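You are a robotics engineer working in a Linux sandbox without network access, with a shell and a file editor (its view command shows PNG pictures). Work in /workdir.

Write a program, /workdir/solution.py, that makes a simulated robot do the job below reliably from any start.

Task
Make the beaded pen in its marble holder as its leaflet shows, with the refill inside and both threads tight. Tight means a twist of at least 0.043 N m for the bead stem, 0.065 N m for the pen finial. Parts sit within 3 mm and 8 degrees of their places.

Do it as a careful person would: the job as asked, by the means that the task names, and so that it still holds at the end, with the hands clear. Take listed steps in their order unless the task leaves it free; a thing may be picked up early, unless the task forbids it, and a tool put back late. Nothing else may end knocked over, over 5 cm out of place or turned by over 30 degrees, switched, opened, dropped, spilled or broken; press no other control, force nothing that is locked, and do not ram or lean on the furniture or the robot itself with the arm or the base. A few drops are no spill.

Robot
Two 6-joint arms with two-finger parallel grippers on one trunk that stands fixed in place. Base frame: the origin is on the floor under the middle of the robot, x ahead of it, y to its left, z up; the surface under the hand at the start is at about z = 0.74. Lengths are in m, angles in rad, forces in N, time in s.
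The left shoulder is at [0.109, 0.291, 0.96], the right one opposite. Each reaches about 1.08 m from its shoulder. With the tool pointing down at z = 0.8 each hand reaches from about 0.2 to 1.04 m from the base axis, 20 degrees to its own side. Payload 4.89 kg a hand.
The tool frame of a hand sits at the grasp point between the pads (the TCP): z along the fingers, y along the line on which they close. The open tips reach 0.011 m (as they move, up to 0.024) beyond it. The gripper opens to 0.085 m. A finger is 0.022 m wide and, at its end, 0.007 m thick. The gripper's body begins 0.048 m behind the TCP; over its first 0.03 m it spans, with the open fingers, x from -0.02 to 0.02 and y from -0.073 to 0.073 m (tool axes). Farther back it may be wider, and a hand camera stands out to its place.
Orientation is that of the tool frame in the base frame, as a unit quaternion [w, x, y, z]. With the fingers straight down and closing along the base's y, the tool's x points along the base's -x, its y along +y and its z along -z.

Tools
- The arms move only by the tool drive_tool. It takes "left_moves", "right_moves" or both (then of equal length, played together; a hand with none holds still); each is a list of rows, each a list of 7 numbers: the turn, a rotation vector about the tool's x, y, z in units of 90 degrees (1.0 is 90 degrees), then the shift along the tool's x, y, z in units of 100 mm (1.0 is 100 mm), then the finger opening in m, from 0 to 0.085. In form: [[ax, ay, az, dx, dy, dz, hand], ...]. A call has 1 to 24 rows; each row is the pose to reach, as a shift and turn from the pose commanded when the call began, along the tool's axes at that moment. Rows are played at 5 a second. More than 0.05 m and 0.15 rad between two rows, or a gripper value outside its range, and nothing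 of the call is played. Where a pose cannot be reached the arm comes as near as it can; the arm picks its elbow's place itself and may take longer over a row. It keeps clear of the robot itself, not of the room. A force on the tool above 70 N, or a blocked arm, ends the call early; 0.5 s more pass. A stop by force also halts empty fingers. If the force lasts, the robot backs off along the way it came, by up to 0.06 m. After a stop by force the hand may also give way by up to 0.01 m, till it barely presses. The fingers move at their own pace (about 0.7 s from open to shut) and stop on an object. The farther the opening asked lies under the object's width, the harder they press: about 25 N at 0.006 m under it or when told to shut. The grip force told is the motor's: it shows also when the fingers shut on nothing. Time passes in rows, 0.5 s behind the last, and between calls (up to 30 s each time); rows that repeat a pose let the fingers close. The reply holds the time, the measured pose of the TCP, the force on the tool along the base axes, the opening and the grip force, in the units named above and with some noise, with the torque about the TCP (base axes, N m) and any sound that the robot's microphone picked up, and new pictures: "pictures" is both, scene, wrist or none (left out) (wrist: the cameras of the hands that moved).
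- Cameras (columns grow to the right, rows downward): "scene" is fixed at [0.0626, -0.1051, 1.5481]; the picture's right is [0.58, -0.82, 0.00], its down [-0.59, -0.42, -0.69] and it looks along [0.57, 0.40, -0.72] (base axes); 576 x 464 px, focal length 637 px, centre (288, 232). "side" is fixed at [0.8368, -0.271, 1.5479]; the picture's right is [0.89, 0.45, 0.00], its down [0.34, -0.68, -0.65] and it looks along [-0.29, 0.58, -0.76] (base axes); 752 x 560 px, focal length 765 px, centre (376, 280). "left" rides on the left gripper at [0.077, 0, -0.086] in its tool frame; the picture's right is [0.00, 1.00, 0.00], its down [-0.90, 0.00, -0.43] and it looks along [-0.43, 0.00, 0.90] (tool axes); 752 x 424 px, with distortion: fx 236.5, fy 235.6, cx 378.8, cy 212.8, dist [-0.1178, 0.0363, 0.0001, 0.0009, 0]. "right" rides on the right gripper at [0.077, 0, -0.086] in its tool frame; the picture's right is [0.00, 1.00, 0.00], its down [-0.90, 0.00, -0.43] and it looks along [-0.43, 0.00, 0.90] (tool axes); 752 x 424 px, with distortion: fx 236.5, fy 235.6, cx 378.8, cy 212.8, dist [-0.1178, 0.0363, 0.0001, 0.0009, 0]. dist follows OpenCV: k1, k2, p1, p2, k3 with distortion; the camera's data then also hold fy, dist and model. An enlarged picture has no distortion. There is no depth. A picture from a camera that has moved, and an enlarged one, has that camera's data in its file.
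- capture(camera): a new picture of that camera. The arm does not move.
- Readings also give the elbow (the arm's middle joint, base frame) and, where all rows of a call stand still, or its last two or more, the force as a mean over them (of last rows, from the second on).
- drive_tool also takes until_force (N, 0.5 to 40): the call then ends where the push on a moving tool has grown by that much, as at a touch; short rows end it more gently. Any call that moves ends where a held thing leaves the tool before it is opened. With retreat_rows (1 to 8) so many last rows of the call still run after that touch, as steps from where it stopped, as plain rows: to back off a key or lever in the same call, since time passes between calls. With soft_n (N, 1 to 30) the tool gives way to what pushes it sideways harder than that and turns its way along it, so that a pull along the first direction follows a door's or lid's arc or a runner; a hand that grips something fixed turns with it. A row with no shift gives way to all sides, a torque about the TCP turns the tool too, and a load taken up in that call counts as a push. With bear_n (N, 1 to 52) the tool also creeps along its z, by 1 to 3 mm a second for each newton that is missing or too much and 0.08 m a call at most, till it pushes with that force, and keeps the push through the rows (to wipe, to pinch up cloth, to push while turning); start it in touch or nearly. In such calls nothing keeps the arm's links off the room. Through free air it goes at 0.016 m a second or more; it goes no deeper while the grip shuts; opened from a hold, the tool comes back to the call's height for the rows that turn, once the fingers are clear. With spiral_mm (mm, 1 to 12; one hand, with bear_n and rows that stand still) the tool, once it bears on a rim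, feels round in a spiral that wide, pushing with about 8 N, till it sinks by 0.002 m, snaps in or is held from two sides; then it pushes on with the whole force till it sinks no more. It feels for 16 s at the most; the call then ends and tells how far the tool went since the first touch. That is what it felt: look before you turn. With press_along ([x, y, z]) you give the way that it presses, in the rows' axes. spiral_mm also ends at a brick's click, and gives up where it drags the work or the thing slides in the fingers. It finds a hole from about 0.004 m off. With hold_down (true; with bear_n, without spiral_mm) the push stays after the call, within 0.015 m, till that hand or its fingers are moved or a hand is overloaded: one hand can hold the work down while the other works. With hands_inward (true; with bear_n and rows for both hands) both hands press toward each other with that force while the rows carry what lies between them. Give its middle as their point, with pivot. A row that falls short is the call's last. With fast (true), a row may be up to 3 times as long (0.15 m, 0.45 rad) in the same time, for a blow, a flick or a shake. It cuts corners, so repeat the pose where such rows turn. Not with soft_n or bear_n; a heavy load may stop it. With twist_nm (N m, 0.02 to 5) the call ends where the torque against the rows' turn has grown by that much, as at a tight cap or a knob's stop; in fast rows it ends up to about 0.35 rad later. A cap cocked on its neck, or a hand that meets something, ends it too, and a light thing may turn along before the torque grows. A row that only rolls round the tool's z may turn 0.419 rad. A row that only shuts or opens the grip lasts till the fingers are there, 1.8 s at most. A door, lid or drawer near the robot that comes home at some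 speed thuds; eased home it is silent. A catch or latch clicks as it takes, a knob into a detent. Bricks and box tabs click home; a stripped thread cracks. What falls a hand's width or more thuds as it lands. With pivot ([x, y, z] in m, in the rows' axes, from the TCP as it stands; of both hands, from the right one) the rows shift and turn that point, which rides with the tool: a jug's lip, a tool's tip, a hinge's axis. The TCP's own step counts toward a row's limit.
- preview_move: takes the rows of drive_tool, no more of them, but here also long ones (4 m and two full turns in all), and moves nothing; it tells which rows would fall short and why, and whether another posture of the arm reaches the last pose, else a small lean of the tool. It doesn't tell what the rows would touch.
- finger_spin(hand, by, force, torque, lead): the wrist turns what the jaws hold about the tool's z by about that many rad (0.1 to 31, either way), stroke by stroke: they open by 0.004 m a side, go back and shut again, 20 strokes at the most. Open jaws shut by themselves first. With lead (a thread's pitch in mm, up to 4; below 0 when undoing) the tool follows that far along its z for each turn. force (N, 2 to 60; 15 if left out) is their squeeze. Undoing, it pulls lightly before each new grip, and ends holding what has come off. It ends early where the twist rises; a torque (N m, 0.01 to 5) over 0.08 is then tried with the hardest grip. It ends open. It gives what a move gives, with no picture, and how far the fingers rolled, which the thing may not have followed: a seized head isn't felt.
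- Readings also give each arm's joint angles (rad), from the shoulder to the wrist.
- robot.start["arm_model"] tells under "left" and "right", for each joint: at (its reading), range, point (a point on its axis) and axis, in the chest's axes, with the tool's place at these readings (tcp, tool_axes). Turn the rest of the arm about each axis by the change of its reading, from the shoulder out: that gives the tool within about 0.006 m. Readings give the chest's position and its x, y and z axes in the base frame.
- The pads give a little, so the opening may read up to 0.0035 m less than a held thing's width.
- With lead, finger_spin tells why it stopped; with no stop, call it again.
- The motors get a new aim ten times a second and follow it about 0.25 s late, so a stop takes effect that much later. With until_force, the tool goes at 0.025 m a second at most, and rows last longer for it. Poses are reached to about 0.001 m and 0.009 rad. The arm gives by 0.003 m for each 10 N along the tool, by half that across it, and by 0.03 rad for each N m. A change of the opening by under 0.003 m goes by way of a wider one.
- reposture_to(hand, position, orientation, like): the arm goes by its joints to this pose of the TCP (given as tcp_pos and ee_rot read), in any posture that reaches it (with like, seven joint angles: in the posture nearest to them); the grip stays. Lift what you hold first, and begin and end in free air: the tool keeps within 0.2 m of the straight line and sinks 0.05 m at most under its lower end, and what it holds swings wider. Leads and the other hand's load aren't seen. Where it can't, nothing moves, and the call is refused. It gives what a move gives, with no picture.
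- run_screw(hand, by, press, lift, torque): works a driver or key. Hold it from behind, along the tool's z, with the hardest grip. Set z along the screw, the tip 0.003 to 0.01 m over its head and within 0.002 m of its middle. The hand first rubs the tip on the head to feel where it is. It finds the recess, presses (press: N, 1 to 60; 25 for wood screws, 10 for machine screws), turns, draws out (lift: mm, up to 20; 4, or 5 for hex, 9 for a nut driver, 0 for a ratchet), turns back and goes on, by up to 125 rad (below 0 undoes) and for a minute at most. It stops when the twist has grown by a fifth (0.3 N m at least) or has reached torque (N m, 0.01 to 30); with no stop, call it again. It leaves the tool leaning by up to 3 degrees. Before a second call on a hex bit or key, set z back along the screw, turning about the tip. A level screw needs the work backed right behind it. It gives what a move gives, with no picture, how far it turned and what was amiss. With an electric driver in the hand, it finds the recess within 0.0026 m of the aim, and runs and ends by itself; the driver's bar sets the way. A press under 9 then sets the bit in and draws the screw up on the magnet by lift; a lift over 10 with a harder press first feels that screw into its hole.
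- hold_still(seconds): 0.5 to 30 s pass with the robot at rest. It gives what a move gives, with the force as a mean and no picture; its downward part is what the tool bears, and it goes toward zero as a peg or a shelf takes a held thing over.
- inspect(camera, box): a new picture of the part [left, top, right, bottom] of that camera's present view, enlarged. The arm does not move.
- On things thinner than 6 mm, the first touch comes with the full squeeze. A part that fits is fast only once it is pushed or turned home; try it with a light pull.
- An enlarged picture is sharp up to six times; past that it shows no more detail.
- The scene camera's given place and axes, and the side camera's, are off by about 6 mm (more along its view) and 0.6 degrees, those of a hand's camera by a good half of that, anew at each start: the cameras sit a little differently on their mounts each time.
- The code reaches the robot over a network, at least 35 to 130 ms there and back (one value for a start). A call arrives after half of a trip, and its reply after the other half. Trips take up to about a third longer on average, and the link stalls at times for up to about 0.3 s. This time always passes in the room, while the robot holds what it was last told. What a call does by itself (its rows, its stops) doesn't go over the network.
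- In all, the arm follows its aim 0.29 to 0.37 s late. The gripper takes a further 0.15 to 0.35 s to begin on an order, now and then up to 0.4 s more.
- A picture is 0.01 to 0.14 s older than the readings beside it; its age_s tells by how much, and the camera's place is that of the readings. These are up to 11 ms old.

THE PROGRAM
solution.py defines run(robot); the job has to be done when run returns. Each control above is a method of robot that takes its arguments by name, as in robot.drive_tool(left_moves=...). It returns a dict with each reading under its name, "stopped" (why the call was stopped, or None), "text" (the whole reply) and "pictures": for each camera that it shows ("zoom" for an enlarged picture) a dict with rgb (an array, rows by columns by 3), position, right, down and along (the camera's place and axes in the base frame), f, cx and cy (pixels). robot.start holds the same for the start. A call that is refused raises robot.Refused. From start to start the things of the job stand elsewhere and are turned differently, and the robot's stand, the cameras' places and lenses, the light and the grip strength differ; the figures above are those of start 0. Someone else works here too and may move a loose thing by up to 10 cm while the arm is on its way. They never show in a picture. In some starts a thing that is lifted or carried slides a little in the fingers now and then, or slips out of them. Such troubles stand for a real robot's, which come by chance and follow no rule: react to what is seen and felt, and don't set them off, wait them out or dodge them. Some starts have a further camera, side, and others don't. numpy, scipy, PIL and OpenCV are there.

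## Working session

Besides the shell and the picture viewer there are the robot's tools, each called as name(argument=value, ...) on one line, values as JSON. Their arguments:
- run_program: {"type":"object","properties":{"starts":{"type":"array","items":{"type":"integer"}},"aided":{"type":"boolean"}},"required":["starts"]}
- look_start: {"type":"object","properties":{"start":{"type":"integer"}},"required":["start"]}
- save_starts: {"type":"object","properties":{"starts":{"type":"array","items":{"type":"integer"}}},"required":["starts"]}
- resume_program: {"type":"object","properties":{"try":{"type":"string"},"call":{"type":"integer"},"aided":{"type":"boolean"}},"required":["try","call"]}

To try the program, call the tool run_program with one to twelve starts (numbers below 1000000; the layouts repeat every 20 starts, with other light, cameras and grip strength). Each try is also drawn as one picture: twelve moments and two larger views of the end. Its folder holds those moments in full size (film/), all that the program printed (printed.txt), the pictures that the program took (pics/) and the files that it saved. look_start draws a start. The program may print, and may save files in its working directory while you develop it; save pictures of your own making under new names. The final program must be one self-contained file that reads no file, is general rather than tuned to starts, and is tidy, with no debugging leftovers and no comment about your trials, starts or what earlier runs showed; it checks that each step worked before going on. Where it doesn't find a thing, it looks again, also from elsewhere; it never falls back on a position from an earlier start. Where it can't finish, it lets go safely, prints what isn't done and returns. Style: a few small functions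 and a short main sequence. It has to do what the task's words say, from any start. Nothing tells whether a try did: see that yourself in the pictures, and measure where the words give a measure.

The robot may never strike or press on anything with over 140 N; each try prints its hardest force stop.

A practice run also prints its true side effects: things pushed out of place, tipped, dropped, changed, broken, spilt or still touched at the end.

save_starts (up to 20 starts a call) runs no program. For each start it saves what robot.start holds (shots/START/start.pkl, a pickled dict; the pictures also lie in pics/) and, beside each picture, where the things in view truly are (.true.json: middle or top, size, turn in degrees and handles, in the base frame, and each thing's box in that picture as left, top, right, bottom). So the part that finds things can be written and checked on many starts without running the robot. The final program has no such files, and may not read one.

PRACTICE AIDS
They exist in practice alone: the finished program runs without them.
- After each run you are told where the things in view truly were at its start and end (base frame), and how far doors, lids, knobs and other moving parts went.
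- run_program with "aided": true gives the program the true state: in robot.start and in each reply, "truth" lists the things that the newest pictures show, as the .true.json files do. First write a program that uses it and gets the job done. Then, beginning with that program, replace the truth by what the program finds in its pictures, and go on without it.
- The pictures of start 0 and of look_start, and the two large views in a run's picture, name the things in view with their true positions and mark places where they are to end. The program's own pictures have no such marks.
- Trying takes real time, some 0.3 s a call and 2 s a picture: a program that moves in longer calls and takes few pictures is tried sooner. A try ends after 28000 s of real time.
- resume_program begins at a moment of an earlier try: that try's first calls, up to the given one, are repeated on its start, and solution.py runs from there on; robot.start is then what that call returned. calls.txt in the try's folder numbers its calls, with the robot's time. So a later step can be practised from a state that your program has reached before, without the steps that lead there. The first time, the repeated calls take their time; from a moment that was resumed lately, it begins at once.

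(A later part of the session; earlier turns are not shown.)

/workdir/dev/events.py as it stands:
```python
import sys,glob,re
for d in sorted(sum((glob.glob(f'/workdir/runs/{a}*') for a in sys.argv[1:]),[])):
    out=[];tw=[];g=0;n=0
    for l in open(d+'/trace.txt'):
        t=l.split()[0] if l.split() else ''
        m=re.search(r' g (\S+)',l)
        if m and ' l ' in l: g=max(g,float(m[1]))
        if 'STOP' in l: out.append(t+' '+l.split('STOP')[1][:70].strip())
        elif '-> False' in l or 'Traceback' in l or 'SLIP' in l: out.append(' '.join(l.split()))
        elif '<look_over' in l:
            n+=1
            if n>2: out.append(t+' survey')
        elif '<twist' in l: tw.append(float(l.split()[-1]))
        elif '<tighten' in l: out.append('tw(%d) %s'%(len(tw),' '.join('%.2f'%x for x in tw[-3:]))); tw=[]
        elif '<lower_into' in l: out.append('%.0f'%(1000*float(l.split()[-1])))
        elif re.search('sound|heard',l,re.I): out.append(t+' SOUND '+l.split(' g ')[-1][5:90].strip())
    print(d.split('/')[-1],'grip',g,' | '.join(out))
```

run_program(starts=[200,201,202,203,204,205,206,207,208,209,210,211])

```text
start 200: the program ran to its end; ended at 607 s after 357 calls; force stops 0; side effects: none; picture: runs/023_start200/film.png
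truly, at the start (base frame, m): pen barrel middle [0.691, 0.394, 0.783], turned -74.0 degrees; ink refill middle [0.648, 0.382, 0.777], turned -74.0 degrees; brass spacer bead middle [0.622, 0.105, 0.744], turned 107.0 degrees; teal clay bead middle [0.721, 0.248, 0.745], turned 135.0 degrees; pink clay bead middle [0.599, 0.034, 0.746], turned 158.0 degrees; daisy clay bead middle [0.718, 0.092, 0.748], turned 82.0 degrees; purple clay bead middle [0.668, 0.126, 0.746], turned 6.0 degrees; white clay bead middle [0.479, 0.246, 0.745], turned 58.0 degrees; brass spacer bead middle [0.456, 0.16, 0.744], turned 58.0 degrees; bead stem middle [0.605, 0.369, 0.818], turned -74.0 degrees; pen finial middle [0.541, 0.265, 0.747], turned -136.0 degrees; earring box middle [0.525, -0.058, 0.749], turned -86.0 degrees; pen parts block middle [0.648, 0.382, 0.757], turned -74.0 degrees; pendant box middle [0.635, -0.058, 0.749], turned -86.0 degrees; pink mailer left inner wall middle [0.543, -0.143, 0.741], turned to -0.0 degrees (shut 90.0, open 0.0); pink mailer left wall top middle [0.543, -0.174, 0.741], turned to -0.0 degrees (shut 90.0, open 0.0)
truly, at the end (base frame, m): pen barrel middle [0.635, 0.23, 0.785], turned -53.0 degrees; ink refill middle [0.635, 0.231, 0.786], turned -67.0 degrees; brass spacer bead middle [0.636, 0.232, 0.84], turned 10.0 degrees; teal clay bead middle [0.635, 0.232, 0.849], turned -148.0 degrees; pink clay bead middle [0.636, 0.232, 0.86], turned -132.0 degrees; daisy clay bead middle [0.636, 0.232, 0.874], turned -1.0 degrees; purple clay bead middle [0.636, 0.232, 0.888], turned -81.0 degrees; white clay bead middle [0.636, 0.233, 0.899], turned -36.0 degrees; brass spacer bead middle [0.636, 0.233, 0.908], turned -32.0 degrees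; bead stem middle [0.636, 0.232, 0.869], turned 79.0 degrees; pen finial middle [0.636, 0.233, 0.92], turned 2.0 degrees; marble pen holder middle [0.635, 0.23, 0.761], turned -90.0 degrees; pink mailer left outer wall middle [0.543, -0.205, 0.741], turned to -0.0 degrees (shut 90.0, open 0.0); pink mailer left wall top middle [0.543, -0.174, 0.741], turned to -0.0 degrees (shut 90.0, open 0.0); pink mailer left back ear middle [0.621, -0.214, 0.741], turned to 0.0 degrees (shut 90.0, open 0.0); pen parts block middle [0.647, 0.38, 0.757], turned -74.0 degrees
truly, parts that move: pink mailer left inner wall turns from 90 (shut) to 0 (open) degrees: -0 at the start, -0 to -0 on the way, -0 at the end; pink mailer left wall top turns from 90 (shut) to 0 (open) degrees: -0 at the start, -0 to -0 on the way, -0 at the end; pink mailer left outer wall turns from 90 (shut) to 0 (open) degrees: -0 at the start, -0 to -0 on the way, -0 at the end; pink mailer left back ear turns from 90 (shut) to 0 (open) degrees: 0 at the start, 0 to 0 on the way, 0 at the end; pink mailer left front ear turns from 90 (shut) to 0 (open) degrees: -0 at the start, -0 to -0 on the way, -0 at the end
The pen is made.
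sim 607 s, real 1260 s, 76 pictures

start 201: the program ran to its end; ended at 584 s after 353 calls; force stops 0; side effects: none; picture: runs/023_start201/film.png
truly, at the start (base frame, m): pen barrel middle [0.806, 0.345, 0.783], turned -80.0 degrees; ink refill middle [0.762, 0.337, 0.777], turned -80.0 degrees; brass spacer bead middle [0.601, 0.225, 0.744], turned 148.0 degrees; teal clay bead middle [0.806, 0.114, 0.745], turned 64.0 degrees; pink clay bead middle [0.649, 0.341, 0.746], turned -75.0 degrees; daisy clay bead middle [0.656, 0.202, 0.748], turned 88.0 degrees; purple clay bead middle [0.606, 0.395, 0.746], turned -38.0 degrees; white clay bead middle [0.85, 0.25, 0.745], turned -127.0 degrees; brass spacer bead middle [0.678, 0.072, 0.744], turned 122.0 degrees; bead stem middle [0.718, 0.33, 0.818], turned -80.0 degrees; pen finial middle [0.838, 0.205, 0.747], turned 173.0 degrees; earring box middle [0.625, -0.058, 0.749], turned -86.0 degrees; pen parts block middle [0.762, 0.337, 0.757], turned -80.0 degrees; pendant box middle [0.735, -0.058, 0.749], turned -86.0 degrees; pink mailer left inner wall middle [0.643, -0.143, 0.741], turned to -0.0 degrees (shut 90.0, open 0.0); marble pen holder middle [0.735, 0.23, 0.761], turned -90.0 degrees
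truly, at the end (base frame, m): pen barrel middle [0.735, 0.23, 0.785], turned -82.0 degrees; ink refill middle [0.735, 0.231, 0.786], turned -79.0 degrees; brass spacer bead middle [0.736, 0.23, 0.84], turned 50.0 degrees; teal clay bead middle [0.736, 0.23, 0.849], turned -22.0 degrees; pink clay bead middle [0.736, 0.23, 0.86], turned -157.0 degrees; daisy clay bead middle [0.736, 0.23, 0.874], turned 7.0 degrees; purple clay bead middle [0.736, 0.231, 0.888], turned -125.0 degrees; white clay bead middle [0.736, 0.231, 0.899], turned 148.0 degrees; brass spacer bead middle [0.736, 0.231, 0.908], turned 44.0 degrees; bead stem middle [0.736, 0.231, 0.869], turned 63.0 degrees; pen finial middle [0.736, 0.231, 0.92], turned -61.0 degrees; marble pen holder middle [0.735, 0.23, 0.761], turned -90.0 degrees; pen parts block middle [0.762, 0.337, 0.757], turned -80.0 degrees; pink mailer left front ear middle [0.565, -0.214, 0.741], turned to -0.0 degrees (shut 90.0, open 0.0); pink mailer left outer wall middle [0.643, -0.205, 0.741], turned to -0.0 degrees (shut 90.0, open 0.0); pink mailer left wall top middle [0.643, -0.174, 0.741], turned to -0.0 degrees (shut 90.0, open 0.0)
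truly, parts that move: pink mailer left inner wall turns from 90 (shut) to 0 (open) degrees: -0 at the start, -0 to -0 on the way, -0 at the end; pink mailer left front ear turns from 90 (shut) to 0 (open) degrees: -0 at the start, -0 to -0 on the way, -0 at the end; pink mailer left outer wall turns from 90 (shut) to 0 (open) degrees: -0 at the start, -0 to -0 on the way, -0 at the end; pink mailer left wall top turns from 90 (shut) to 0 (open) degrees: -0 at the start, -0 to -0 on the way, -0 at the end; pink mailer front wall turns from 90 (shut) to 0 (open) degrees: 0 at the start, 0 to 0 on the way, 0 at the end
The pen is made.
sim 584 s, real 1285 s, 73 pictures

start 202: the program ran to its end; ended at 636 s after 376 calls; force stops 0; side effects: none; picture: runs/023_start202/film.png
truly, at the start (base frame, m): pen barrel middle [0.798, 0.332, 0.783], turned -93.0 degrees; ink refill middle [0.754, 0.334, 0.777], turned -93.0 degrees; brass spacer bead middle [0.764, 0.188, 0.744], turned -82.0 degrees; teal clay bead middle [0.898, 0.096, 0.745], turned -131.0 degrees; pink clay bead middle [0.728, 0.059, 0.746], turned 1.0 degrees; daisy clay bead middle [0.655, 0.188, 0.748], turned 96.0 degrees; purple clay bead middle [0.887, 0.478, 0.746], turned -36.0 degrees; white clay bead middle [0.917, 0.186, 0.745], turned -151.0 degrees; brass spacer bead middle [0.821, 0.041, 0.744], turned 47.0 degrees; bead stem middle [0.709, 0.337, 0.818], turned -93.0 degrees; pen finial middle [0.767, 0.253, 0.747], turned 148.0 degrees; pink mailer left front ear middle [0.665, -0.215, 0.741], turned to -0.0 degrees (shut 90.0, open 0.0); earring box middle [0.725, -0.058, 0.749], turned -86.0 degrees; pink mailer left inner wall middle [0.743, -0.143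, 0.741], turned to -0.0 degrees (shut 90.0, open 0.0); pink mailer left wall top middle [0.743, -0.174, 0.741], turned to -0.0 degrees (shut 90.0, open 0.0); pink mailer left outer wall middle [0.743, -0.205, 0.741], turned to -0.0 degrees (shut 90.0, open 0.0)
truly, at the end (base frame, m): pen barrel middle [0.836, 0.23, 0.785], turned -92.0 degrees; ink refill middle [0.836, 0.23, 0.786], turned -91.0 degrees; brass spacer bead middle [0.837, 0.231, 0.908], turned -169.0 degrees; teal clay bead middle [0.837, 0.23, 0.849], turned 141.0 degrees; pink clay bead middle [0.836, 0.231, 0.86], turned -84.0 degrees; daisy clay bead middle [0.836, 0.23, 0.874], turned 13.0 degrees; purple clay bead middle [0.837, 0.23, 0.888], turned -124.0 degrees; white clay bead middle [0.837, 0.23, 0.899], turned 124.0 degrees; brass spacer bead middle [0.836, 0.23, 0.84], turned -30.0 degrees; bead stem middle [0.837, 0.23, 0.869], turned 16.0 degrees; pen finial middle [0.837, 0.23, 0.92], turned -67.0 degrees; marble pen holder middle [0.835, 0.23, 0.761], turned -90.0 degrees; pen parts block middle [0.754, 0.334, 0.757], turned -93.0 degrees; pink mailer left front ear middle [0.665, -0.215, 0.741], turned to -0.0 degrees (shut 90.0, open 0.0); pink mailer front wall middle [0.663, -0.315, 0.741], turned to 0.0 degrees (shut 90.0, open 0.0); pen leaflet middle [1.118, 0.242, 0.873], turned -89.0 degrees
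truly, parts that move: pink mailer left front ear turns from 90 (shut) to 0 (open) degrees: -0 at the start, -0 to -0 on the way, -0 at the end; pink mailer left inner wall turns from 90 (shut) to 0 (open) degrees: -0 at the start, -0 to -0 on the way, -0 at the end; pink mailer left wall top turns from 90 (shut) to 0 (open) degrees: -0 at the start, -0 to -0 on the way, -0 at the end; pink mailer left outer wall turns from 90 (shut) to 0 (open) degrees: -0 at the start, -0 to -0 on the way, -0 at the end; pink mailer front wall turns from 90 (shut) to 0 (open) degrees: 0 at the start, 0 to 0 on the way, 0 at the end
The pen is made.
sim 636 s, real 1374 s, 79 pictures

start 203: the program ran to its end; ended at 620 s after 353 calls; force stops 0; side effects: none; picture: runs/023_start203/film.png
truly, at the start (base frame, m): pen barrel middle [0.543, 0.4, 0.783], turned -98.0 degrees; ink refill middle [0.499, 0.406, 0.777], turned -98.0 degrees; brass spacer bead middle [0.416, 0.219, 0.744], turned -3.0 degrees; teal clay bead middle [0.411, 0.285, 0.745], turned -141.0 degrees; pink clay bead middle [0.344, 0.299, 0.746], turned -96.0 degrees; daisy clay bead middle [0.593, 0.333, 0.748], turned 43.0 degrees; purple clay bead middle [0.592, 0.113, 0.746], turned 86.0 degrees; white clay bead middle [0.535, 0.045, 0.745], turned 168.0 degrees; brass spacer bead middle [0.438, 0.152, 0.744], turned -55.0 degrees; bead stem middle [0.454, 0.412, 0.818], turned -98.0 degrees; pen finial middle [0.451, 0.062, 0.747], turned -102.0 degrees; pendant box middle [0.535, -0.058, 0.749], turned -86.0 degrees; earring box middle [0.425, -0.058, 0.749], turned -86.0 degrees; marble pen holder middle [0.535, 0.23, 0.761], turned -90.0 degrees; pen parts block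 middle [0.499, 0.406, 0.757], turned -98.0 degrees; pink mailer left inner wall middle [0.443, -0.143, 0.741], turned to -0.0 degrees (shut 90.0, open 0.0)
truly, at the end (base frame, m): pen barrel middle [0.536, 0.23, 0.785], turned -104.0 degrees; ink refill middle [0.536, 0.23, 0.786], turned -102.0 degrees; brass spacer bead middle [0.536, 0.23, 0.84], turned -80.0 degrees; teal clay bead middle [0.536, 0.23, 0.849], turned 140.0 degrees; pink clay bead middle [0.536, 0.23, 0.86], turned -176.0 degrees; daisy clay bead middle [0.537, 0.23, 0.874], turned -41.0 degrees; purple clay bead middle [0.537, 0.23, 0.888], turned 1.0 degrees; white clay bead middle [0.537, 0.23, 0.899], turned 85.0 degrees; brass spacer bead middle [0.537, 0.23, 0.908], turned -135.0 degrees; bead stem middle [0.537, 0.23, 0.869], turned 20.0 degrees; pen finial middle [0.537, 0.23, 0.92], turned 31.0 degrees; marble pen holder middle [0.535, 0.23, 0.761], turned -90.0 degrees; pink mailer left back ear middle [0.521, -0.214, 0.741], turned to 0.0 degrees (shut 90.0, open 0.0); pink mailer left lid wing middle [0.603, -0.221, 0.741], turned to 0.0 degrees (shut 90.0, open 0.0); pink mailer back wall middle [0.523, -0.315, 0.741], turned to -0.0 degrees (shut 90.0, open 0.0); pink mailer lid middle [0.602, -0.315, 0.741], turned to -0.0 degrees (shut 90.0, open 0.0)
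truly, parts that move: pink mailer left inner wall turns from 90 (shut) to 0 (open) degrees: -0 at the start, -0 to -0 on the way, -0 at the end; pink mailer left back ear turns from 90 (shut) to 0 (open) degrees: 0 at the start, 0 to 0 on the way, 0 at the end; pink mailer left lid wing turns from 90 (shut) to 0 (open) degrees: 0 at the start, 0 to 0 on the way, 0 at the end; pink mailer back wall turns from 90 (shut) to 0 (open) degrees: -0 at the start, -0 to -0 on the way, -0 at the end; pink mailer lid turns from 90 (shut) to 0 (open) degrees: -0 at the start, -0 to -0 on the way, -0 at the end; pink mailer left outer wall turns from 90 (shut) to 0 (open) degrees: -0 at the start, -0 to -0 on the way, -0 at the end; pink mailer left wall top turns from 90 (shut) to 0 (open) degrees: -0 at the start, -0 to -0 on the way, -0 at the end
The pen is made.
sim 620 s, real 1307 s, 76 pictures

start 204: the program ran to its end; ended at 603 s after 352 calls; force stops 0; side effects: none; picture: runs/023_start204/film.png
truly, at the start (base frame, m): pen barrel middle [0.657, 0.398, 0.783], turned -102.0 degrees; ink refill middle [0.613, 0.408, 0.777], turned -102.0 degrees; brass spacer bead middle [0.682, 0.063, 0.744], turned 147.0 degrees; teal clay bead middle [0.548, 0.271, 0.745], turned 50.0 degrees; pink clay bead middle [0.735, 0.172, 0.746], turned 121.0 degrees; daisy clay bead middle [0.49, 0.144, 0.748], turned 94.0 degrees; purple clay bead middle [0.661, 0.029, 0.746], turned 4.0 degrees; white clay bead middle [0.48, 0.282, 0.745], turned 179.0 degrees; brass spacer bead middle [0.572, 0.18, 0.744], turned 12.0 degrees; bead stem middle [0.569, 0.417, 0.818], turned -102.0 degrees; pen finial middle [0.551, 0.122, 0.747], turned -45.0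 degrees; pendant box middle [0.635, -0.058, 0.749], turned -86.0 degrees; earring box middle [0.525, -0.058, 0.749], turned -86.0 degrees; pink mailer left inner wall middle [0.543, -0.143, 0.741], turned to -0.0 degrees (shut 90.0, open 0.0); pink mailer left wall top middle [0.543, -0.174, 0.741], turned to -0.0 degrees (shut 90.0, open 0.0); pen parts block middle [0.613, 0.407, 0.757], turned -102.0 degrees
truly, at the end (base frame, m): pen barrel middle [0.635, 0.23, 0.785], turned -113.0 degrees; ink refill middle [0.636, 0.229, 0.786], turned -110.0 degrees; brass spacer bead middle [0.636, 0.229, 0.84], turned 74.0 degrees; teal clay bead middle [0.636, 0.229, 0.849], turned -53.0 degrees; pink clay bead middle [0.636, 0.229, 0.86], turned 31.0 degrees; daisy clay bead middle [0.637, 0.229, 0.874], turned -2.0 degrees; purple clay bead middle [0.636, 0.229, 0.888], turned -95.0 degrees; white clay bead middle [0.637, 0.229, 0.899], turned 87.0 degrees; brass spacer bead middle [0.637, 0.229, 0.908], turned -86.0 degrees; bead stem middle [0.636, 0.229, 0.869], turned 6.0 degrees; pen finial middle [0.636, 0.229, 0.92], turned 89.0 degrees; marble pen holder middle [0.635, 0.23, 0.761], turned -90.0 degrees; pink mailer left outer wall middle [0.543, -0.205, 0.741], turned to -0.0 degrees (shut 90.0, open 0.0); pink mailer left wall top middle [0.543, -0.174, 0.741], turned to -0.0 degrees (shut 90.0, open 0.0); pink mailer left back ear middle [0.621, -0.214, 0.741], turned to 0.0 degrees (shut 90.0, open 0.0); pink mailer left inner wall middle [0.543, -0.143, 0.741], turned to -0.0 degrees (shut 90.0, open 0.0)
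truly, parts that move: pink mailer left inner wall turns from 90 (shut) to 0 (open) degrees: -0 at the start, -0 to -0 on the way, -0 at the end; pink mailer left wall top turns from 90 (shut) to 0 (open) degrees: -0 at the start, -0 to -0 on the way, -0 at the end; pink mailer left outer wall turns from 90 (shut) to 0 (open) degrees: -0 at the start, -0 to -0 on the way, -0 at the end; pink mailer left back ear turns from 90 (shut) to 0 (open) degrees: 0 at the start, 0 to 0 on the way, 0 at the end; pink mailer left front ear turns from 90 (shut) to 0 (open) degrees: -0 at the start, -0 to -0 on the way, -0 at the end
The pen is made.
sim 603 s, real 1275 s, 73 pictures

start 205: the program ran to its end; ended at 609 s after 364 calls; force stops 0; side effects: none; picture: runs/023_start205/film.png
truly, at the start (base frame, m): pen barrel middle [0.775, 0.421, 0.783], turned -72.0 degrees; ink refill middle [0.732, 0.407, 0.777], turned -72.0 degrees; brass spacer bead middle [0.644, 0.19, 0.744], turned -160.0 degrees; teal clay bead middle [0.542, 0.215, 0.745], turned -164.0 degrees; pink clay bead middle [0.549, 0.051, 0.746], turned -114.0 degrees; daisy clay bead middle [0.599, 0.139, 0.748], turned 156.0 degrees; purple clay bead middle [0.56, 0.413, 0.746], turned -135.0 degrees; white clay bead middle [0.806, 0.147, 0.745], turned -177.0 degrees; brass spacer bead middle [0.53, 0.152, 0.744], turned 172.0 degrees; bead stem middle [0.689, 0.393, 0.818], turned -72.0 degrees; pen finial middle [0.812, 0.109, 0.747], turned -26.0 degrees; earring box middle [0.625, -0.008, 0.749], turned -86.0 degrees; pen parts block middle [0.732, 0.407, 0.757], turned -72.0 degrees; pink mailer left inner wall middle [0.643, -0.093, 0.741], turned to -0.0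 degrees (shut 90.0, open 0.0); pink mailer left wall top middle [0.643, -0.124, 0.741], turned to -0.0 degrees (shut 90.0, open 0.0); pendant box middle [0.735, -0.008, 0.749], turned -86.0 degrees
truly, at the end (base frame, m): pen barrel middle [0.735, 0.28, 0.785], turned -80.0 degrees; ink refill middle [0.736, 0.28, 0.786], turned -80.0 degrees; brass spacer bead middle [0.737, 0.282, 0.908], turned 102.0 degrees; teal clay bead middle [0.736, 0.281, 0.849], turned -106.0 degrees; pink clay bead middle [0.736, 0.281, 0.86], turned 150.0 degrees; daisy clay bead middle [0.736, 0.281, 0.874], turned 60.0 degrees; purple clay bead middle [0.736, 0.282, 0.888], turned 130.0 degrees; white clay bead middle [0.736, 0.282, 0.899], turned -114.0 degrees; brass spacer bead middle [0.736, 0.281, 0.84], turned 102.0 degrees; bead stem middle [0.736, 0.281, 0.869], turned 57.0 degrees; pen finial middle [0.737, 0.281, 0.92], turned 109.0 degrees; marble pen holder middle [0.735, 0.28, 0.761], turned -90.0 degrees; pen parts block middle [0.732, 0.407, 0.757], turned -72.0 degrees; pink mailer front wall middle [0.563, -0.265, 0.741], turned to 0.0 degrees (shut 90.0, open 0.0); pink mailer left front ear middle [0.565, -0.164, 0.741], turned to -0.0 degrees (shut 90.0, open 0.0); pink mailer middle [0.643, -0.265, 0.741], turned -90.0 degrees
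truly, parts that move: pink mailer left inner wall turns from 90 (shut) to 0 (open) degrees: -0 at the start, -0 to -0 on the way, -0 at the end; pink mailer left wall top turns from 90 (shut) to 0 (open) degrees: -0 at the start, -0 to -0 on the way, -0 at the end; pink mailer front wall turns from 90 (shut) to 0 (open) degrees: 0 at the start, 0 to 0 on the way, 0 at the end; pink mailer left front ear turns from 90 (shut) to 0 (open) degrees: -0 at the start, -0 to -0 on the way, -0 at the end; pink mailer left outer wall turns from 90 (shut) to 0 (open) degrees: -0 at the start, -0 to -0 on the way, -0 at the end
The pen is made.
sim 609 s, real 1367 s, 76 pictures

start 206: the program ran to its end; ended at 587 s after 346 calls; force stops 0; side effects: none; picture: runs/023_start206/film.png
truly, at the start (base frame, m): pen barrel middle [0.733, 0.334, 0.783], turned -113.0 degrees; ink refill middle [0.691, 0.351, 0.777], turned -113.0 degrees; brass spacer bead middle [0.558, 0.073, 0.744], turned -45.0 degrees; teal clay bead middle [0.563, 0.199, 0.745], turned -80.0 degrees; pink clay bead middle [0.685, 0.488, 0.746], turned -54.0 degrees; daisy clay bead middle [0.578, 0.364, 0.748], turned -166.0 degrees; purple clay bead middle [0.659, 0.15, 0.746], turned -36.0 degrees; white clay bead middle [0.692, -0.007, 0.745], turned 69.0 degrees; brass spacer bead middle [0.5, 0.267, 0.744], turned -72.0 degrees; bead stem middle [0.65, 0.368, 0.818], turned -113.0 degrees; pen finial middle [0.565, 0.015, 0.747], turned -70.0 degrees; pendant box middle [0.685, -0.058, 0.749], turned -86.0 degrees; earring box middle [0.575, -0.058, 0.749], turned -86.0 degrees; pink mailer left inner wall middle [0.593, -0.143, 0.741], turned to -0.0 degrees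 (shut 90.0, open 0.0); pink mailer left wall top middle [0.593, -0.174, 0.741], turned to -0.0 degrees (shut 90.0, open 0.0); pink mailer left outer wall middle [0.593, -0.205, 0.741], turned to -0.0 degrees (shut 90.0, open 0.0)
truly, at the end (base frame, m): pen barrel middle [0.685, 0.23, 0.785], turned -115.0 degrees; ink refill middle [0.685, 0.23, 0.786], turned -106.0 degrees; brass spacer bead middle [0.687, 0.23, 0.908], turned -126.0 degrees; teal clay bead middle [0.686, 0.231, 0.849], turned -168.0 degrees; pink clay bead middle [0.686, 0.23, 0.86], turned -126.0 degrees; daisy clay bead middle [0.686, 0.231, 0.874], turned 118.0 degrees; purple clay bead middle [0.686, 0.23, 0.888], turned -109.0 degrees; white clay bead middle [0.686, 0.23, 0.899], turned 139.0 degrees; brass spacer bead middle [0.686, 0.231, 0.84], turned -161.0 degrees; bead stem middle [0.686, 0.23, 0.869], turned 18.0 degrees; pen finial middle [0.687, 0.23, 0.92], turned 71.0 degrees; marble pen holder middle [0.684, 0.23, 0.761], turned -90.0 degrees; pen parts block middle [0.691, 0.351, 0.757], turned -113.0 degrees; pink mailer left outer wall middle [0.593, -0.205, 0.741], turned to -0.0 degrees (shut 90.0, open 0.0); pink mailer left front ear middle [0.515, -0.214, 0.741], turned to -0.0 degrees (shut 90.0, open 0.0); pink mailer left wall top middle [0.593, -0.174, 0.741], turned to -0.0 degrees (shut 90.0, open 0.0)
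truly, parts that move: pink mailer left inner wall turns from 90 (shut) to 0 (open) degrees: -0 at the start, -0 to -0 on the way, -0 at the end; pink mailer left wall top turns from 90 (shut) to 0 (open) degrees: -0 at the start, -0 to -0 on the way, -0 at the end; pink mailer left outer wall turns from 90 (shut) to 0 (open) degrees: -0 at the start, -0 to -0 on the way, -0 at the end; pink mailer left front ear turns from 90 (shut) to 0 (open) degrees: -0 at the start, -0 to -0 on the way, -0 at the end; pink mailer left back ear turns from 90 (shut) to 0 (open) degrees: 0 at the start, 0 to 0 on the way, 0 at the end
The pen is made.
sim 587 s, real 1225 s, 73 pictures

start 207: the program ran to its end; ended at 597 s after 350 calls; force stops 0; side effects: none; picture: runs/023_start207/film.png
truly, at the start (base frame, m): pen barrel middle [0.609, 0.442, 0.783], turned -113.0 degrees; ink refill middle [0.567, 0.459, 0.777], turned -113.0 degrees; brass spacer bead middle [0.736, 0.157, 0.744], turned -157.0 degrees; teal clay bead middle [0.481, 0.306, 0.745], turned 154.0 degrees; pink clay bead middle [0.631, 0.129, 0.746], turned 121.0 degrees; daisy clay bead middle [0.484, 0.21, 0.748], turned 169.0 degrees; purple clay bead middle [0.489, 0.14, 0.746], turned 153.0 degrees; white clay bead middle [0.477, 0.095, 0.745], turned -151.0 degrees; brass spacer bead middle [0.587, 0.15, 0.744], turned 10.0 degrees; bead stem middle [0.526, 0.477, 0.818], turned -113.0 degrees; pen finial middle [0.588, 0.569, 0.747], turned 1.0 degrees; pen parts block middle [0.567, 0.459, 0.757], turned -113.0 degrees; earring box middle [0.525, 0.042, 0.749], turned -86.0 degrees; pink mailer left inner wall middle [0.543, -0.043, 0.741], turned to -0.0 degrees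 (shut 90.0, open 0.0); pink mailer left wall top middle [0.543, -0.074, 0.741], turned to -0.0 degrees (shut 90.0, open 0.0); pendant box middle [0.635, 0.042, 0.749], turned -86.0 degrees
truly, at the end (base frame, m): pen barrel middle [0.636, 0.33, 0.785], turned -118.0 degrees; ink refill middle [0.636, 0.33, 0.786], turned -116.0 degrees; brass spacer bead middle [0.636, 0.33, 0.84], turned 115.0 degrees; teal clay bead middle [0.637, 0.33, 0.849], turned 58.0 degrees; pink clay bead middle [0.637, 0.329, 0.86], turned 31.0 degrees; daisy clay bead middle [0.637, 0.33, 0.874], turned 79.0 degrees; purple clay bead middle [0.638, 0.33, 0.888], turned -136.0 degrees; white clay bead middle [0.638, 0.33, 0.899], turned -79.0 degrees; brass spacer bead middle [0.638, 0.33, 0.908], turned -83.0 degrees; bead stem middle [0.637, 0.329, 0.869], turned 19.0 degrees; pen finial middle [0.638, 0.329, 0.92], turned 133.0 degrees; marble pen holder middle [0.635, 0.33, 0.761], turned -90.0 degrees; pink mailer middle [0.543, -0.215, 0.741], turned -90.0 degrees; pen parts block middle [0.568, 0.46, 0.757], turned -114.0 degrees; pen leaflet middle [0.839, 0.417, 0.873], turned -94.0 degrees; pink mailer back wall middle [0.623, -0.215, 0.741], turned to -0.0 degrees (shut 90.0, open 0.0)
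truly, parts that move: pink mailer left inner wall turns from 90 (shut) to 0 (open) degrees: -0 at the start, -0 to -0 on the way, -0 at the end; pink mailer left wall top turns from 90 (shut) to 0 (open) degrees: -0 at the start, -0 to -0 on the way, -0 at the end; pink mailer back wall turns from 90 (shut) to 0 (open) degrees: -0 at the start, -0 to -0 on the way, -0 at the end; pink mailer front wall turns from 90 (shut) to 0 (open) degrees: 0 at the start, 0 to 0 on the way, 0 at the end; pink mailer right outer wall turns from 90 (shut) to 0 (open) degrees: -0 at the start, -0 to -0 on the way, -0 at the end; pink mailer right back ear turns from 90 (shut) to 0 (open) degrees: 0 at the start, 0 to 0 on the way, 0 at the end; pink mailer left front ear turns from 90 (shut) to 0 (open) degrees: -0 at the start, -0 to -0 on the way, -0 at the end
The pen is made.
sim 597 s, real 1270 s, 73 pictures

start 208: the program ran to its end; ended at 591 s after 351 calls; force stops 0; side effects: none; picture: runs/023_start208/film.png
truly, at the start (base frame, m): pen barrel middle [0.545, 0.374, 0.783], turned -82.0 degrees; ink refill middle [0.501, 0.368, 0.777], turned -82.0 degrees; brass spacer bead middle [0.439, 0.102, 0.744], turned -54.0 degrees; teal clay bead middle [0.655, 0.027, 0.745], turned -51.0 degrees; pink clay bead middle [0.713, -0.035, 0.746], turned -110.0 degrees; daisy clay bead middle [0.595, 0.16, 0.748], turned 93.0 degrees; purple clay bead middle [0.528, 0.113, 0.746], turned 74.0 degrees; white clay bead middle [0.489, 0.038, 0.745], turned 157.0 degrees; brass spacer bead middle [0.424, 0.16, 0.744], turned 41.0 degrees; bead stem middle [0.456, 0.362, 0.818], turned -82.0 degrees; pen finial middle [0.45, 0.028, 0.747], turned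 78.0 degrees; pendant box middle [0.585, -0.058, 0.749], turned -86.0 degrees; pink mailer left lid wing middle [0.653, -0.221, 0.741], turned to 0.0 degrees (shut 90.0, open 0.0); pink mailer left back ear middle [0.571, -0.214, 0.741], turned to 0.0 degrees (shut 90.0, open 0.0); pink mailer left inner wall middle [0.493, -0.143, 0.741], turned to -0.0 degrees (shut 90.0, open 0.0); pink mailer left wall top middle [0.493, -0.174, 0.741], turned to -0.0 degrees (shut 90.0, open 0.0)
truly, at the end (base frame, m): pen barrel middle [0.586, 0.23, 0.785], turned -77.0 degrees; ink refill middle [0.587, 0.23, 0.786], turned -74.0 degrees; brass spacer bead middle [0.588, 0.231, 0.908], turned -130.0 degrees; teal clay bead middle [0.587, 0.231, 0.849], turned -126.0 degrees; pink clay bead middle [0.587, 0.231, 0.86], turned 168.0 degrees; daisy clay bead middle [0.588, 0.231, 0.874], turned 4.0 degrees; purple clay bead middle [0.588, 0.231, 0.888], turned -9.0 degrees; white clay bead middle [0.588, 0.231, 0.899], turned 74.0 degrees; brass spacer bead middle [0.587, 0.23, 0.84], turned -63.0 degrees; bead stem middle [0.588, 0.231, 0.869], turned 67.0 degrees; pen finial middle [0.589, 0.231, 0.92], turned -141.0 degrees; marble pen holder middle [0.585, 0.23, 0.761], turned -90.0 degrees; pink mailer left back ear middle [0.571, -0.214, 0.741], turned to 0.0 degrees (shut 90.0, open 0.0); pink mailer left outer wall middle [0.493, -0.205, 0.741], turned to -0.0 degrees (shut 90.0, open 0.0); pink mailer left wall top middle [0.493, -0.174, 0.741], turned to -0.0 degrees (shut 90.0, open 0.0); pink mailer left lid wing middle [0.653, -0.221, 0.741], turned to 0.0 degrees (shut 90.0, open 0.0)
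truly, parts that move: pink mailer left lid wing turns from 90 (shut) to 0 (open) degrees: 0 at the start, 0 to 0 on the way, 0 at the end; pink mailer left back ear turns from 90 (shut) to 0 (open) degrees: 0 at the start, 0 to 0 on the way, 0 at the end; pink mailer left inner wall turns from 90 (shut) to 0 (open) degrees: -0 at the start, -0 to -0 on the way, -0 at the end; pink mailer left wall top turns from 90 (shut) to 0 (open) degrees: -0 at the start, -0 to -0 on the way, -0 at the end; pink mailer left outer wall turns from 90 (shut) to 0 (open) degrees: -0 at the start, -0 to -0 on the way, -0 at the end; pink mailer back wall turns from 90 (shut) to 0 (open) degrees: -0 at the start, -0 to -0 on the way, -0 at the end
The pen is made.
sim 591 s, real 1262 s, 73 pictures

start 209: the program ran to its end; ended at 605 s after 359 calls; force stops 0; side effects: none; picture: runs/023_start209/film.png
truly, at the start (base frame, m): pen barrel middle [0.752, 0.398, 0.783], turned -111.0 degrees; ink refill middle [0.71, 0.414, 0.777], turned -111.0 degrees; brass spacer bead middle [0.693, 0.141, 0.744], turned -55.0 degrees; teal clay bead middle [0.807, 0.174, 0.745], turned -156.0 degrees; pink clay bead middle [0.545, 0.215, 0.746], turned -72.0 degrees; daisy clay bead middle [0.537, 0.082, 0.748], turned -153.0 degrees; purple clay bead middle [0.704, 0.31, 0.746], turned -162.0 degrees; white clay bead middle [0.568, 0.297, 0.745], turned 34.0 degrees; brass spacer bead middle [0.774, 0.326, 0.744], turned -145.0 degrees; bead stem middle [0.668, 0.43, 0.818], turned -111.0 degrees; pen finial middle [0.643, 0.206, 0.747], turned 111.0 degrees; earring box middle [0.625, -0.058, 0.749], turned -86.0 degrees; pink mailer left inner wall middle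 [0.643, -0.143, 0.741], turned to -0.0 degrees (shut 90.0, open 0.0); pink mailer left wall top middle [0.643, -0.174, 0.741], turned to -0.0 degrees (shut 90.0, open 0.0); pen parts block middle [0.71, 0.414, 0.757], turned -111.0 degrees; pink mailer left front ear middle [0.565, -0.214, 0.741], turned to -0.0 degrees (shut 90.0, open 0.0)
truly, at the end (base frame, m): pen barrel middle [0.735, 0.23, 0.785], turned -116.0 degrees; ink refill middle [0.736, 0.23, 0.786], turned -116.0 degrees; brass spacer bead middle [0.737, 0.23, 0.908], turned -137.0 degrees; teal clay bead middle [0.736, 0.23, 0.849], turned 117.0 degrees; pink clay bead middle [0.736, 0.23, 0.86], turned -162.0 degrees; daisy clay bead middle [0.736, 0.23, 0.874], turned 119.0 degrees; purple clay bead middle [0.737, 0.23, 0.888], turned -90.0 degrees; white clay bead middle [0.737, 0.23, 0.899], turned -52.0 degrees; brass spacer bead middle [0.736, 0.23, 0.84], turned 144.0 degrees; bead stem middle [0.736, 0.23, 0.869], turned 16.0 degrees; pen finial middle [0.737, 0.231, 0.92], turned -113.0 degrees; marble pen holder middle [0.735, 0.23, 0.761], turned -90.0 degrees; pink mailer left front ear middle [0.565, -0.214, 0.741], turned to -0.0 degrees (shut 90.0, open 0.0); pink mailer left outer wall middle [0.643, -0.205, 0.741], turned to -0.0 degrees (shut 90.0, open 0.0); pink mailer front wall middle [0.563, -0.315, 0.741], turned to 0.0 degrees (shut 90.0, open 0.0); pink mailer left wall top middle [0.643, -0.174, 0.741], turned to -0.0 degrees (shut 90.0, open 0.0)
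truly, parts that move: pink mailer left inner wall turns from 90 (shut) to 0 (open) degrees: -0 at the start, -0 to -0 on the way, -0 at the end; pink mailer left wall top turns from 90 (shut) to 0 (open) degrees: -0 at the start, -0 to -0 on the way, -0 at the end; pink mailer left front ear turns from 90 (shut) to 0 (open) degrees: -0 at the start, -0 to -0 on the way, -0 at the end; pink mailer left outer wall turns from 90 (shut) to 0 (open) degrees: -0 at the start, -0 to -0 on the way, -0 at the end; pink mailer front wall turns from 90 (shut) to 0 (open) degrees: 0 at the start, 0 to 0 on the way, 0 at the end
The pen is made.
sim 605 s, real 1312 s, 73 pictures

start 210: the program ran to its end; ended at 576 s after 342 calls; force stops 0; side effects: none; picture: runs/023_start210/film.png
truly, at the start (base frame, m): pen barrel middle [0.491, 0.355, 0.783], turned -78.0 degrees; ink refill middle [0.447, 0.346, 0.777], turned -78.0 degrees; brass spacer bead middle [0.642, 0.262, 0.744], turned -90.0 degrees; teal clay bead middle [0.431, 0.022, 0.745], turned -137.0 degrees; pink clay bead middle [0.423, 0.095, 0.746], turned 59.0 degrees; daisy clay bead middle [0.608, 0.275, 0.748], turned -122.0 degrees; purple clay bead middle [0.466, 0.141, 0.746], turned 2.0 degrees; white clay bead middle [0.493, 0.081, 0.745], turned -176.0 degrees; brass spacer bead middle [0.331, 0.372, 0.744], turned 157.0 degrees; bead stem middle [0.403, 0.337, 0.818], turned -78.0 degrees; pen finial middle [0.517, 0.157, 0.747], turned -52.0 degrees; earring box middle [0.425, -0.058, 0.749], turned -86.0 degrees; pendant box middle [0.535, -0.058, 0.749], turned -86.0 degrees; marble pen holder middle [0.535, 0.23, 0.761], turned -90.0 degrees; pink mailer left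 inner wall middle [0.443, -0.143, 0.741], turned to -0.0 degrees (shut 90.0, open 0.0); pink mailer left wall top middle [0.443, -0.174, 0.741], turned to -0.0 degrees (shut 90.0, open 0.0)
truly, at the end (base frame, m): pen barrel middle [0.535, 0.23, 0.785], turned -84.0 degrees; ink refill middle [0.536, 0.231, 0.786], turned -80.0 degrees; brass spacer bead middle [0.536, 0.231, 0.84], turned -47.0 degrees; teal clay bead middle [0.536, 0.231, 0.849], turned 135.0 degrees; pink clay bead middle [0.537, 0.231, 0.86], turned -40.0 degrees; daisy clay bead middle [0.536, 0.232, 0.874], turned -98.0 degrees; purple clay bead middle [0.537, 0.232, 0.888], turned -95.0 degrees; white clay bead middle [0.537, 0.232, 0.899], turned 85.0 degrees; brass spacer bead middle [0.537, 0.232, 0.908], turned 36.0 degrees; bead stem middle [0.537, 0.231, 0.869], turned 69.0 degrees; pen finial middle [0.537, 0.232, 0.92], turned 42.0 degrees; marble pen holder middle [0.535, 0.23, 0.761], turned -90.0 degrees; pink mailer left lid wing middle [0.603, -0.221, 0.741], turned to 0.0 degrees (shut 90.0, open 0.0); pen parts block middle [0.447, 0.346, 0.757], turned -78.0 degrees; pink mailer left back ear middle [0.521, -0.214, 0.741], turned to 0.0 degrees (shut 90.0, open 0.0); pink mailer lid middle [0.602, -0.315, 0.741], turned to -0.0 degrees (shut 90.0, open 0.0)
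truly, parts that move: pink mailer left inner wall turns from 90 (shut) to 0 (open) degrees: -0 at the start, -0 to -0 on the way, -0 at the end; pink mailer left wall top turns from 90 (shut) to 0 (open) degrees: -0 at the start, -0 to -0 on the way, -0 at the end; pink mailer left back ear turns from 90 (shut) to 0 (open) degrees: 0 at the start, 0 to 0 on the way, 0 at the end; pink mailer left lid wing turns from 90 (shut) to 0 (open) degrees: 0 at the start, 0 to 0 on the way, 0 at the end; pink mailer back wall turns from 90 (shut) to 0 (open) degrees: -0 at the start, -0 to -0 on the way, -0 at the end; pink mailer lid turns from 90 (shut) to 0 (open) degrees: -0 at the start, -0 to -0 on the way, -0 at the end; pink mailer left outer wall turns from 90 (shut) to 0 (open) degrees: -0 at the start, -0 to -0 on the way, -0 at the end
The pen is made.
sim 576 s, real 1237 s, 73 pictures

start 211: the program ran to its end; ended at 588 s after 340 calls; force stops 0; side effects: none; picture: runs/023_start211/film.png
truly, at the start (base frame, m): pen barrel middle [0.652, 0.388, 0.783], turned -82.0 degrees; ink refill middle [0.607, 0.381, 0.777], turned -82.0 degrees; brass spacer bead middle [0.626, 0.136, 0.744], turned -39.0 degrees; teal clay bead middle [0.463, 0.356, 0.745], turned -113.0 degrees; pink clay bead middle [0.45, 0.092, 0.746], turned 118.0 degrees; daisy clay bead middle [0.508, 0.305, 0.748], turned -155.0 degrees; purple clay bead middle [0.387, 0.209, 0.746], turned 52.0 degrees; white clay bead middle [0.483, 0.178, 0.745], turned 124.0 degrees; brass spacer bead middle [0.448, 0.221, 0.744], turned -23.0 degrees; bead stem middle [0.563, 0.375, 0.818], turned -82.0 degrees; pen finial middle [0.499, 0.358, 0.747], turned -30.0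 degrees; pen parts block middle [0.607, 0.381, 0.757], turned -82.0 degrees; pendant box middle [0.585, -0.058, 0.749], turned -86.0 degrees; earring box middle [0.475, -0.058, 0.749], turned -86.0 degrees; pink mailer left inner wall middle [0.493, -0.143, 0.741], turned to -0.0 degrees (shut 90.0, open 0.0); pink mailer left wall top middle [0.493, -0.174, 0.741], turned to -0.0 degrees (shut 90.0, open 0.0)
truly, at the end (base frame, m): pen barrel middle [0.586, 0.23, 0.785], turned -81.0 degrees; ink refill middle [0.586, 0.23, 0.786], turned -81.0 degrees; brass spacer bead middle [0.586, 0.231, 0.908], turned -132.0 degrees; teal clay bead middle [0.586, 0.231, 0.849], turned 156.0 degrees; pink clay bead middle [0.586, 0.231, 0.86], turned 28.0 degrees; daisy clay bead middle [0.586, 0.231, 0.874], turned 115.0 degrees; purple clay bead middle [0.586, 0.231, 0.888], turned -41.0 degrees; white clay bead middle [0.586, 0.231, 0.899], turned 36.0 degrees; brass spacer bead middle [0.586, 0.23, 0.84], turned -114.0 degrees; bead stem middle [0.586, 0.231, 0.869], turned 70.0 degrees; pen finial middle [0.586, 0.231, 0.92], turned 96.0 degrees; marble pen holder middle [0.585, 0.23, 0.761], turned -90.0 degrees; pink mailer left back ear middle [0.571, -0.214, 0.741], turned to 0.0 degrees (shut 90.0, open 0.0); pen parts block middle [0.607, 0.381, 0.757], turned -82.0 degrees; pink mailer left outer wall middle [0.493, -0.205, 0.741], turned to -0.0 degrees (shut 90.0, open 0.0); pink mailer left wall top middle [0.493, -0.174, 0.741], turned to -0.0 degrees (shut 90.0, open 0.0)
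truly, parts that move: pink mailer left inner wall turns from 90 (shut) to 0 (open) degrees: -0 at the start, -0 to -0 on the way, -0 at the end; pink mailer left wall top turns from 90 (shut) to 0 (open) degrees: -0 at the start, -0 to -0 on the way, -0 at the end; pink mailer left back ear turns from 90 (shut) to 0 (open) degrees: 0 at the start, 0 to 0 on the way, 0 at the end; pink mailer left outer wall turns from 90 (shut) to 0 (open) degrees: -0 at the start, -0 to -0 on the way, -0 at the end; pink mailer left lid wing turns from 90 (shut) to 0 (open) degrees: 0 at the start, 0 to 0 on the way, 0 at the end; pink mailer back wall turns from 90 (shut) to 0 (open) degrees: -0 at the start, -0 to -0 on the way, -0 at the end
The pen is made.
sim 588 s, real 1188 s, 73 pictures
```

```bash
cd /workdir && ls && python3 dev/events.py 023 2>&1 | head -150
```

```text
build.sh
dev
mont.py
pics
runs
shots
solution.py
src
start0
023_start200 grip 40.5 36 | 36 | 4 | tw(5) 0.06 0.05 0.11 | 68 | 69 | 280.2 survey | 64 | 53 | 38 | 26 | 16 | 2 | tw(3) 0.11 0.11 0.11
023_start201 grip 41.5 36 | 37 | 4 | tw(7) 0.05 0.08 0.08 | 68 | 68 | 66 | 53 | 37 | 26 | 14 | 2 | tw(9) 0.10 0.12 0.12
023_start202 grip 22.2 36 | 36 | 4 | tw(10) 0.05 0.08 0.06 | 69 | 70 | 63 | 52 | 36 | 382.3 survey | 395.2 survey | 24 | 15 | 2 | tw(11) 0.09 0.10 0.12
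023_start203 grip 42.5 36 | 37 | 4 | tw(6) 0.07 0.06 0.08 | 68 | 68 | 65 | 53 | 357.5 survey | 37 | 25 | 15 | 2 | tw(8) 0.07 0.13 0.13
023_start204 grip 25.4 36 | 38 | 4 | tw(8) 0.08 0.07 0.09 | 68 | 69 | 64 | 51 | 38 | 25 | 13 | 3 | tw(3) 0.10 0.12 0.11
023_start205 grip 26.7 36 | 36 | 3 | tw(8) 0.07 0.07 0.08 | 68 | 244.9 <take teal bead -> False | 248.9 survey | 69 | 64 | 54 | 37 | 25 | 16 | 3 | tw(14) 0.06 0.10 0.12
023_start206 grip 35.7 36 | 38 | 4 | tw(7) 0.03 0.10 0.12 | 68 | 68 | 65 | 52 | 36 | 25 | 16 | 2 | tw(3) 0.11 0.10 0.11
023_start207 grip 35.5 36 | 39 | 4 | tw(6) 0.05 0.07 0.10 | 68 | 69 | 66 | 52 | 37 | 26 | 16 | 2 | tw(3) 0.12 0.13 0.12
023_start208 grip 29.6 36 | 39 | 4 | tw(8) 0.08 0.09 0.06 | 66 | 67 | 66 | 53 | 38 | 25 | 14 | 2 | tw(4) 0.11 0.09 0.12
023_start209 grip 30.5 36 | 37 | 4 | tw(6) 0.07 0.07 0.08 | 67 | 69 | 64 | 52 | 38 | 25 | 14 | 2 | tw(12) 0.10 0.09 0.10
023_start210 grip 44.6 36 | 38 | 4 | tw(5) 0.08 0.06 0.10 | 68 | 68 | 65 | 52 | 37 | 25 | 15 | 2 | tw(3) 0.09 0.11 0.12
023_start211 grip 44.6 36 | 39 | 4 | tw(3) 0.08 0.08 0.08 | 68 | 69 | 65 | 53 | 38 | 25 | 16 | 3 | tw(3) 0.16 0.14 0.13
```

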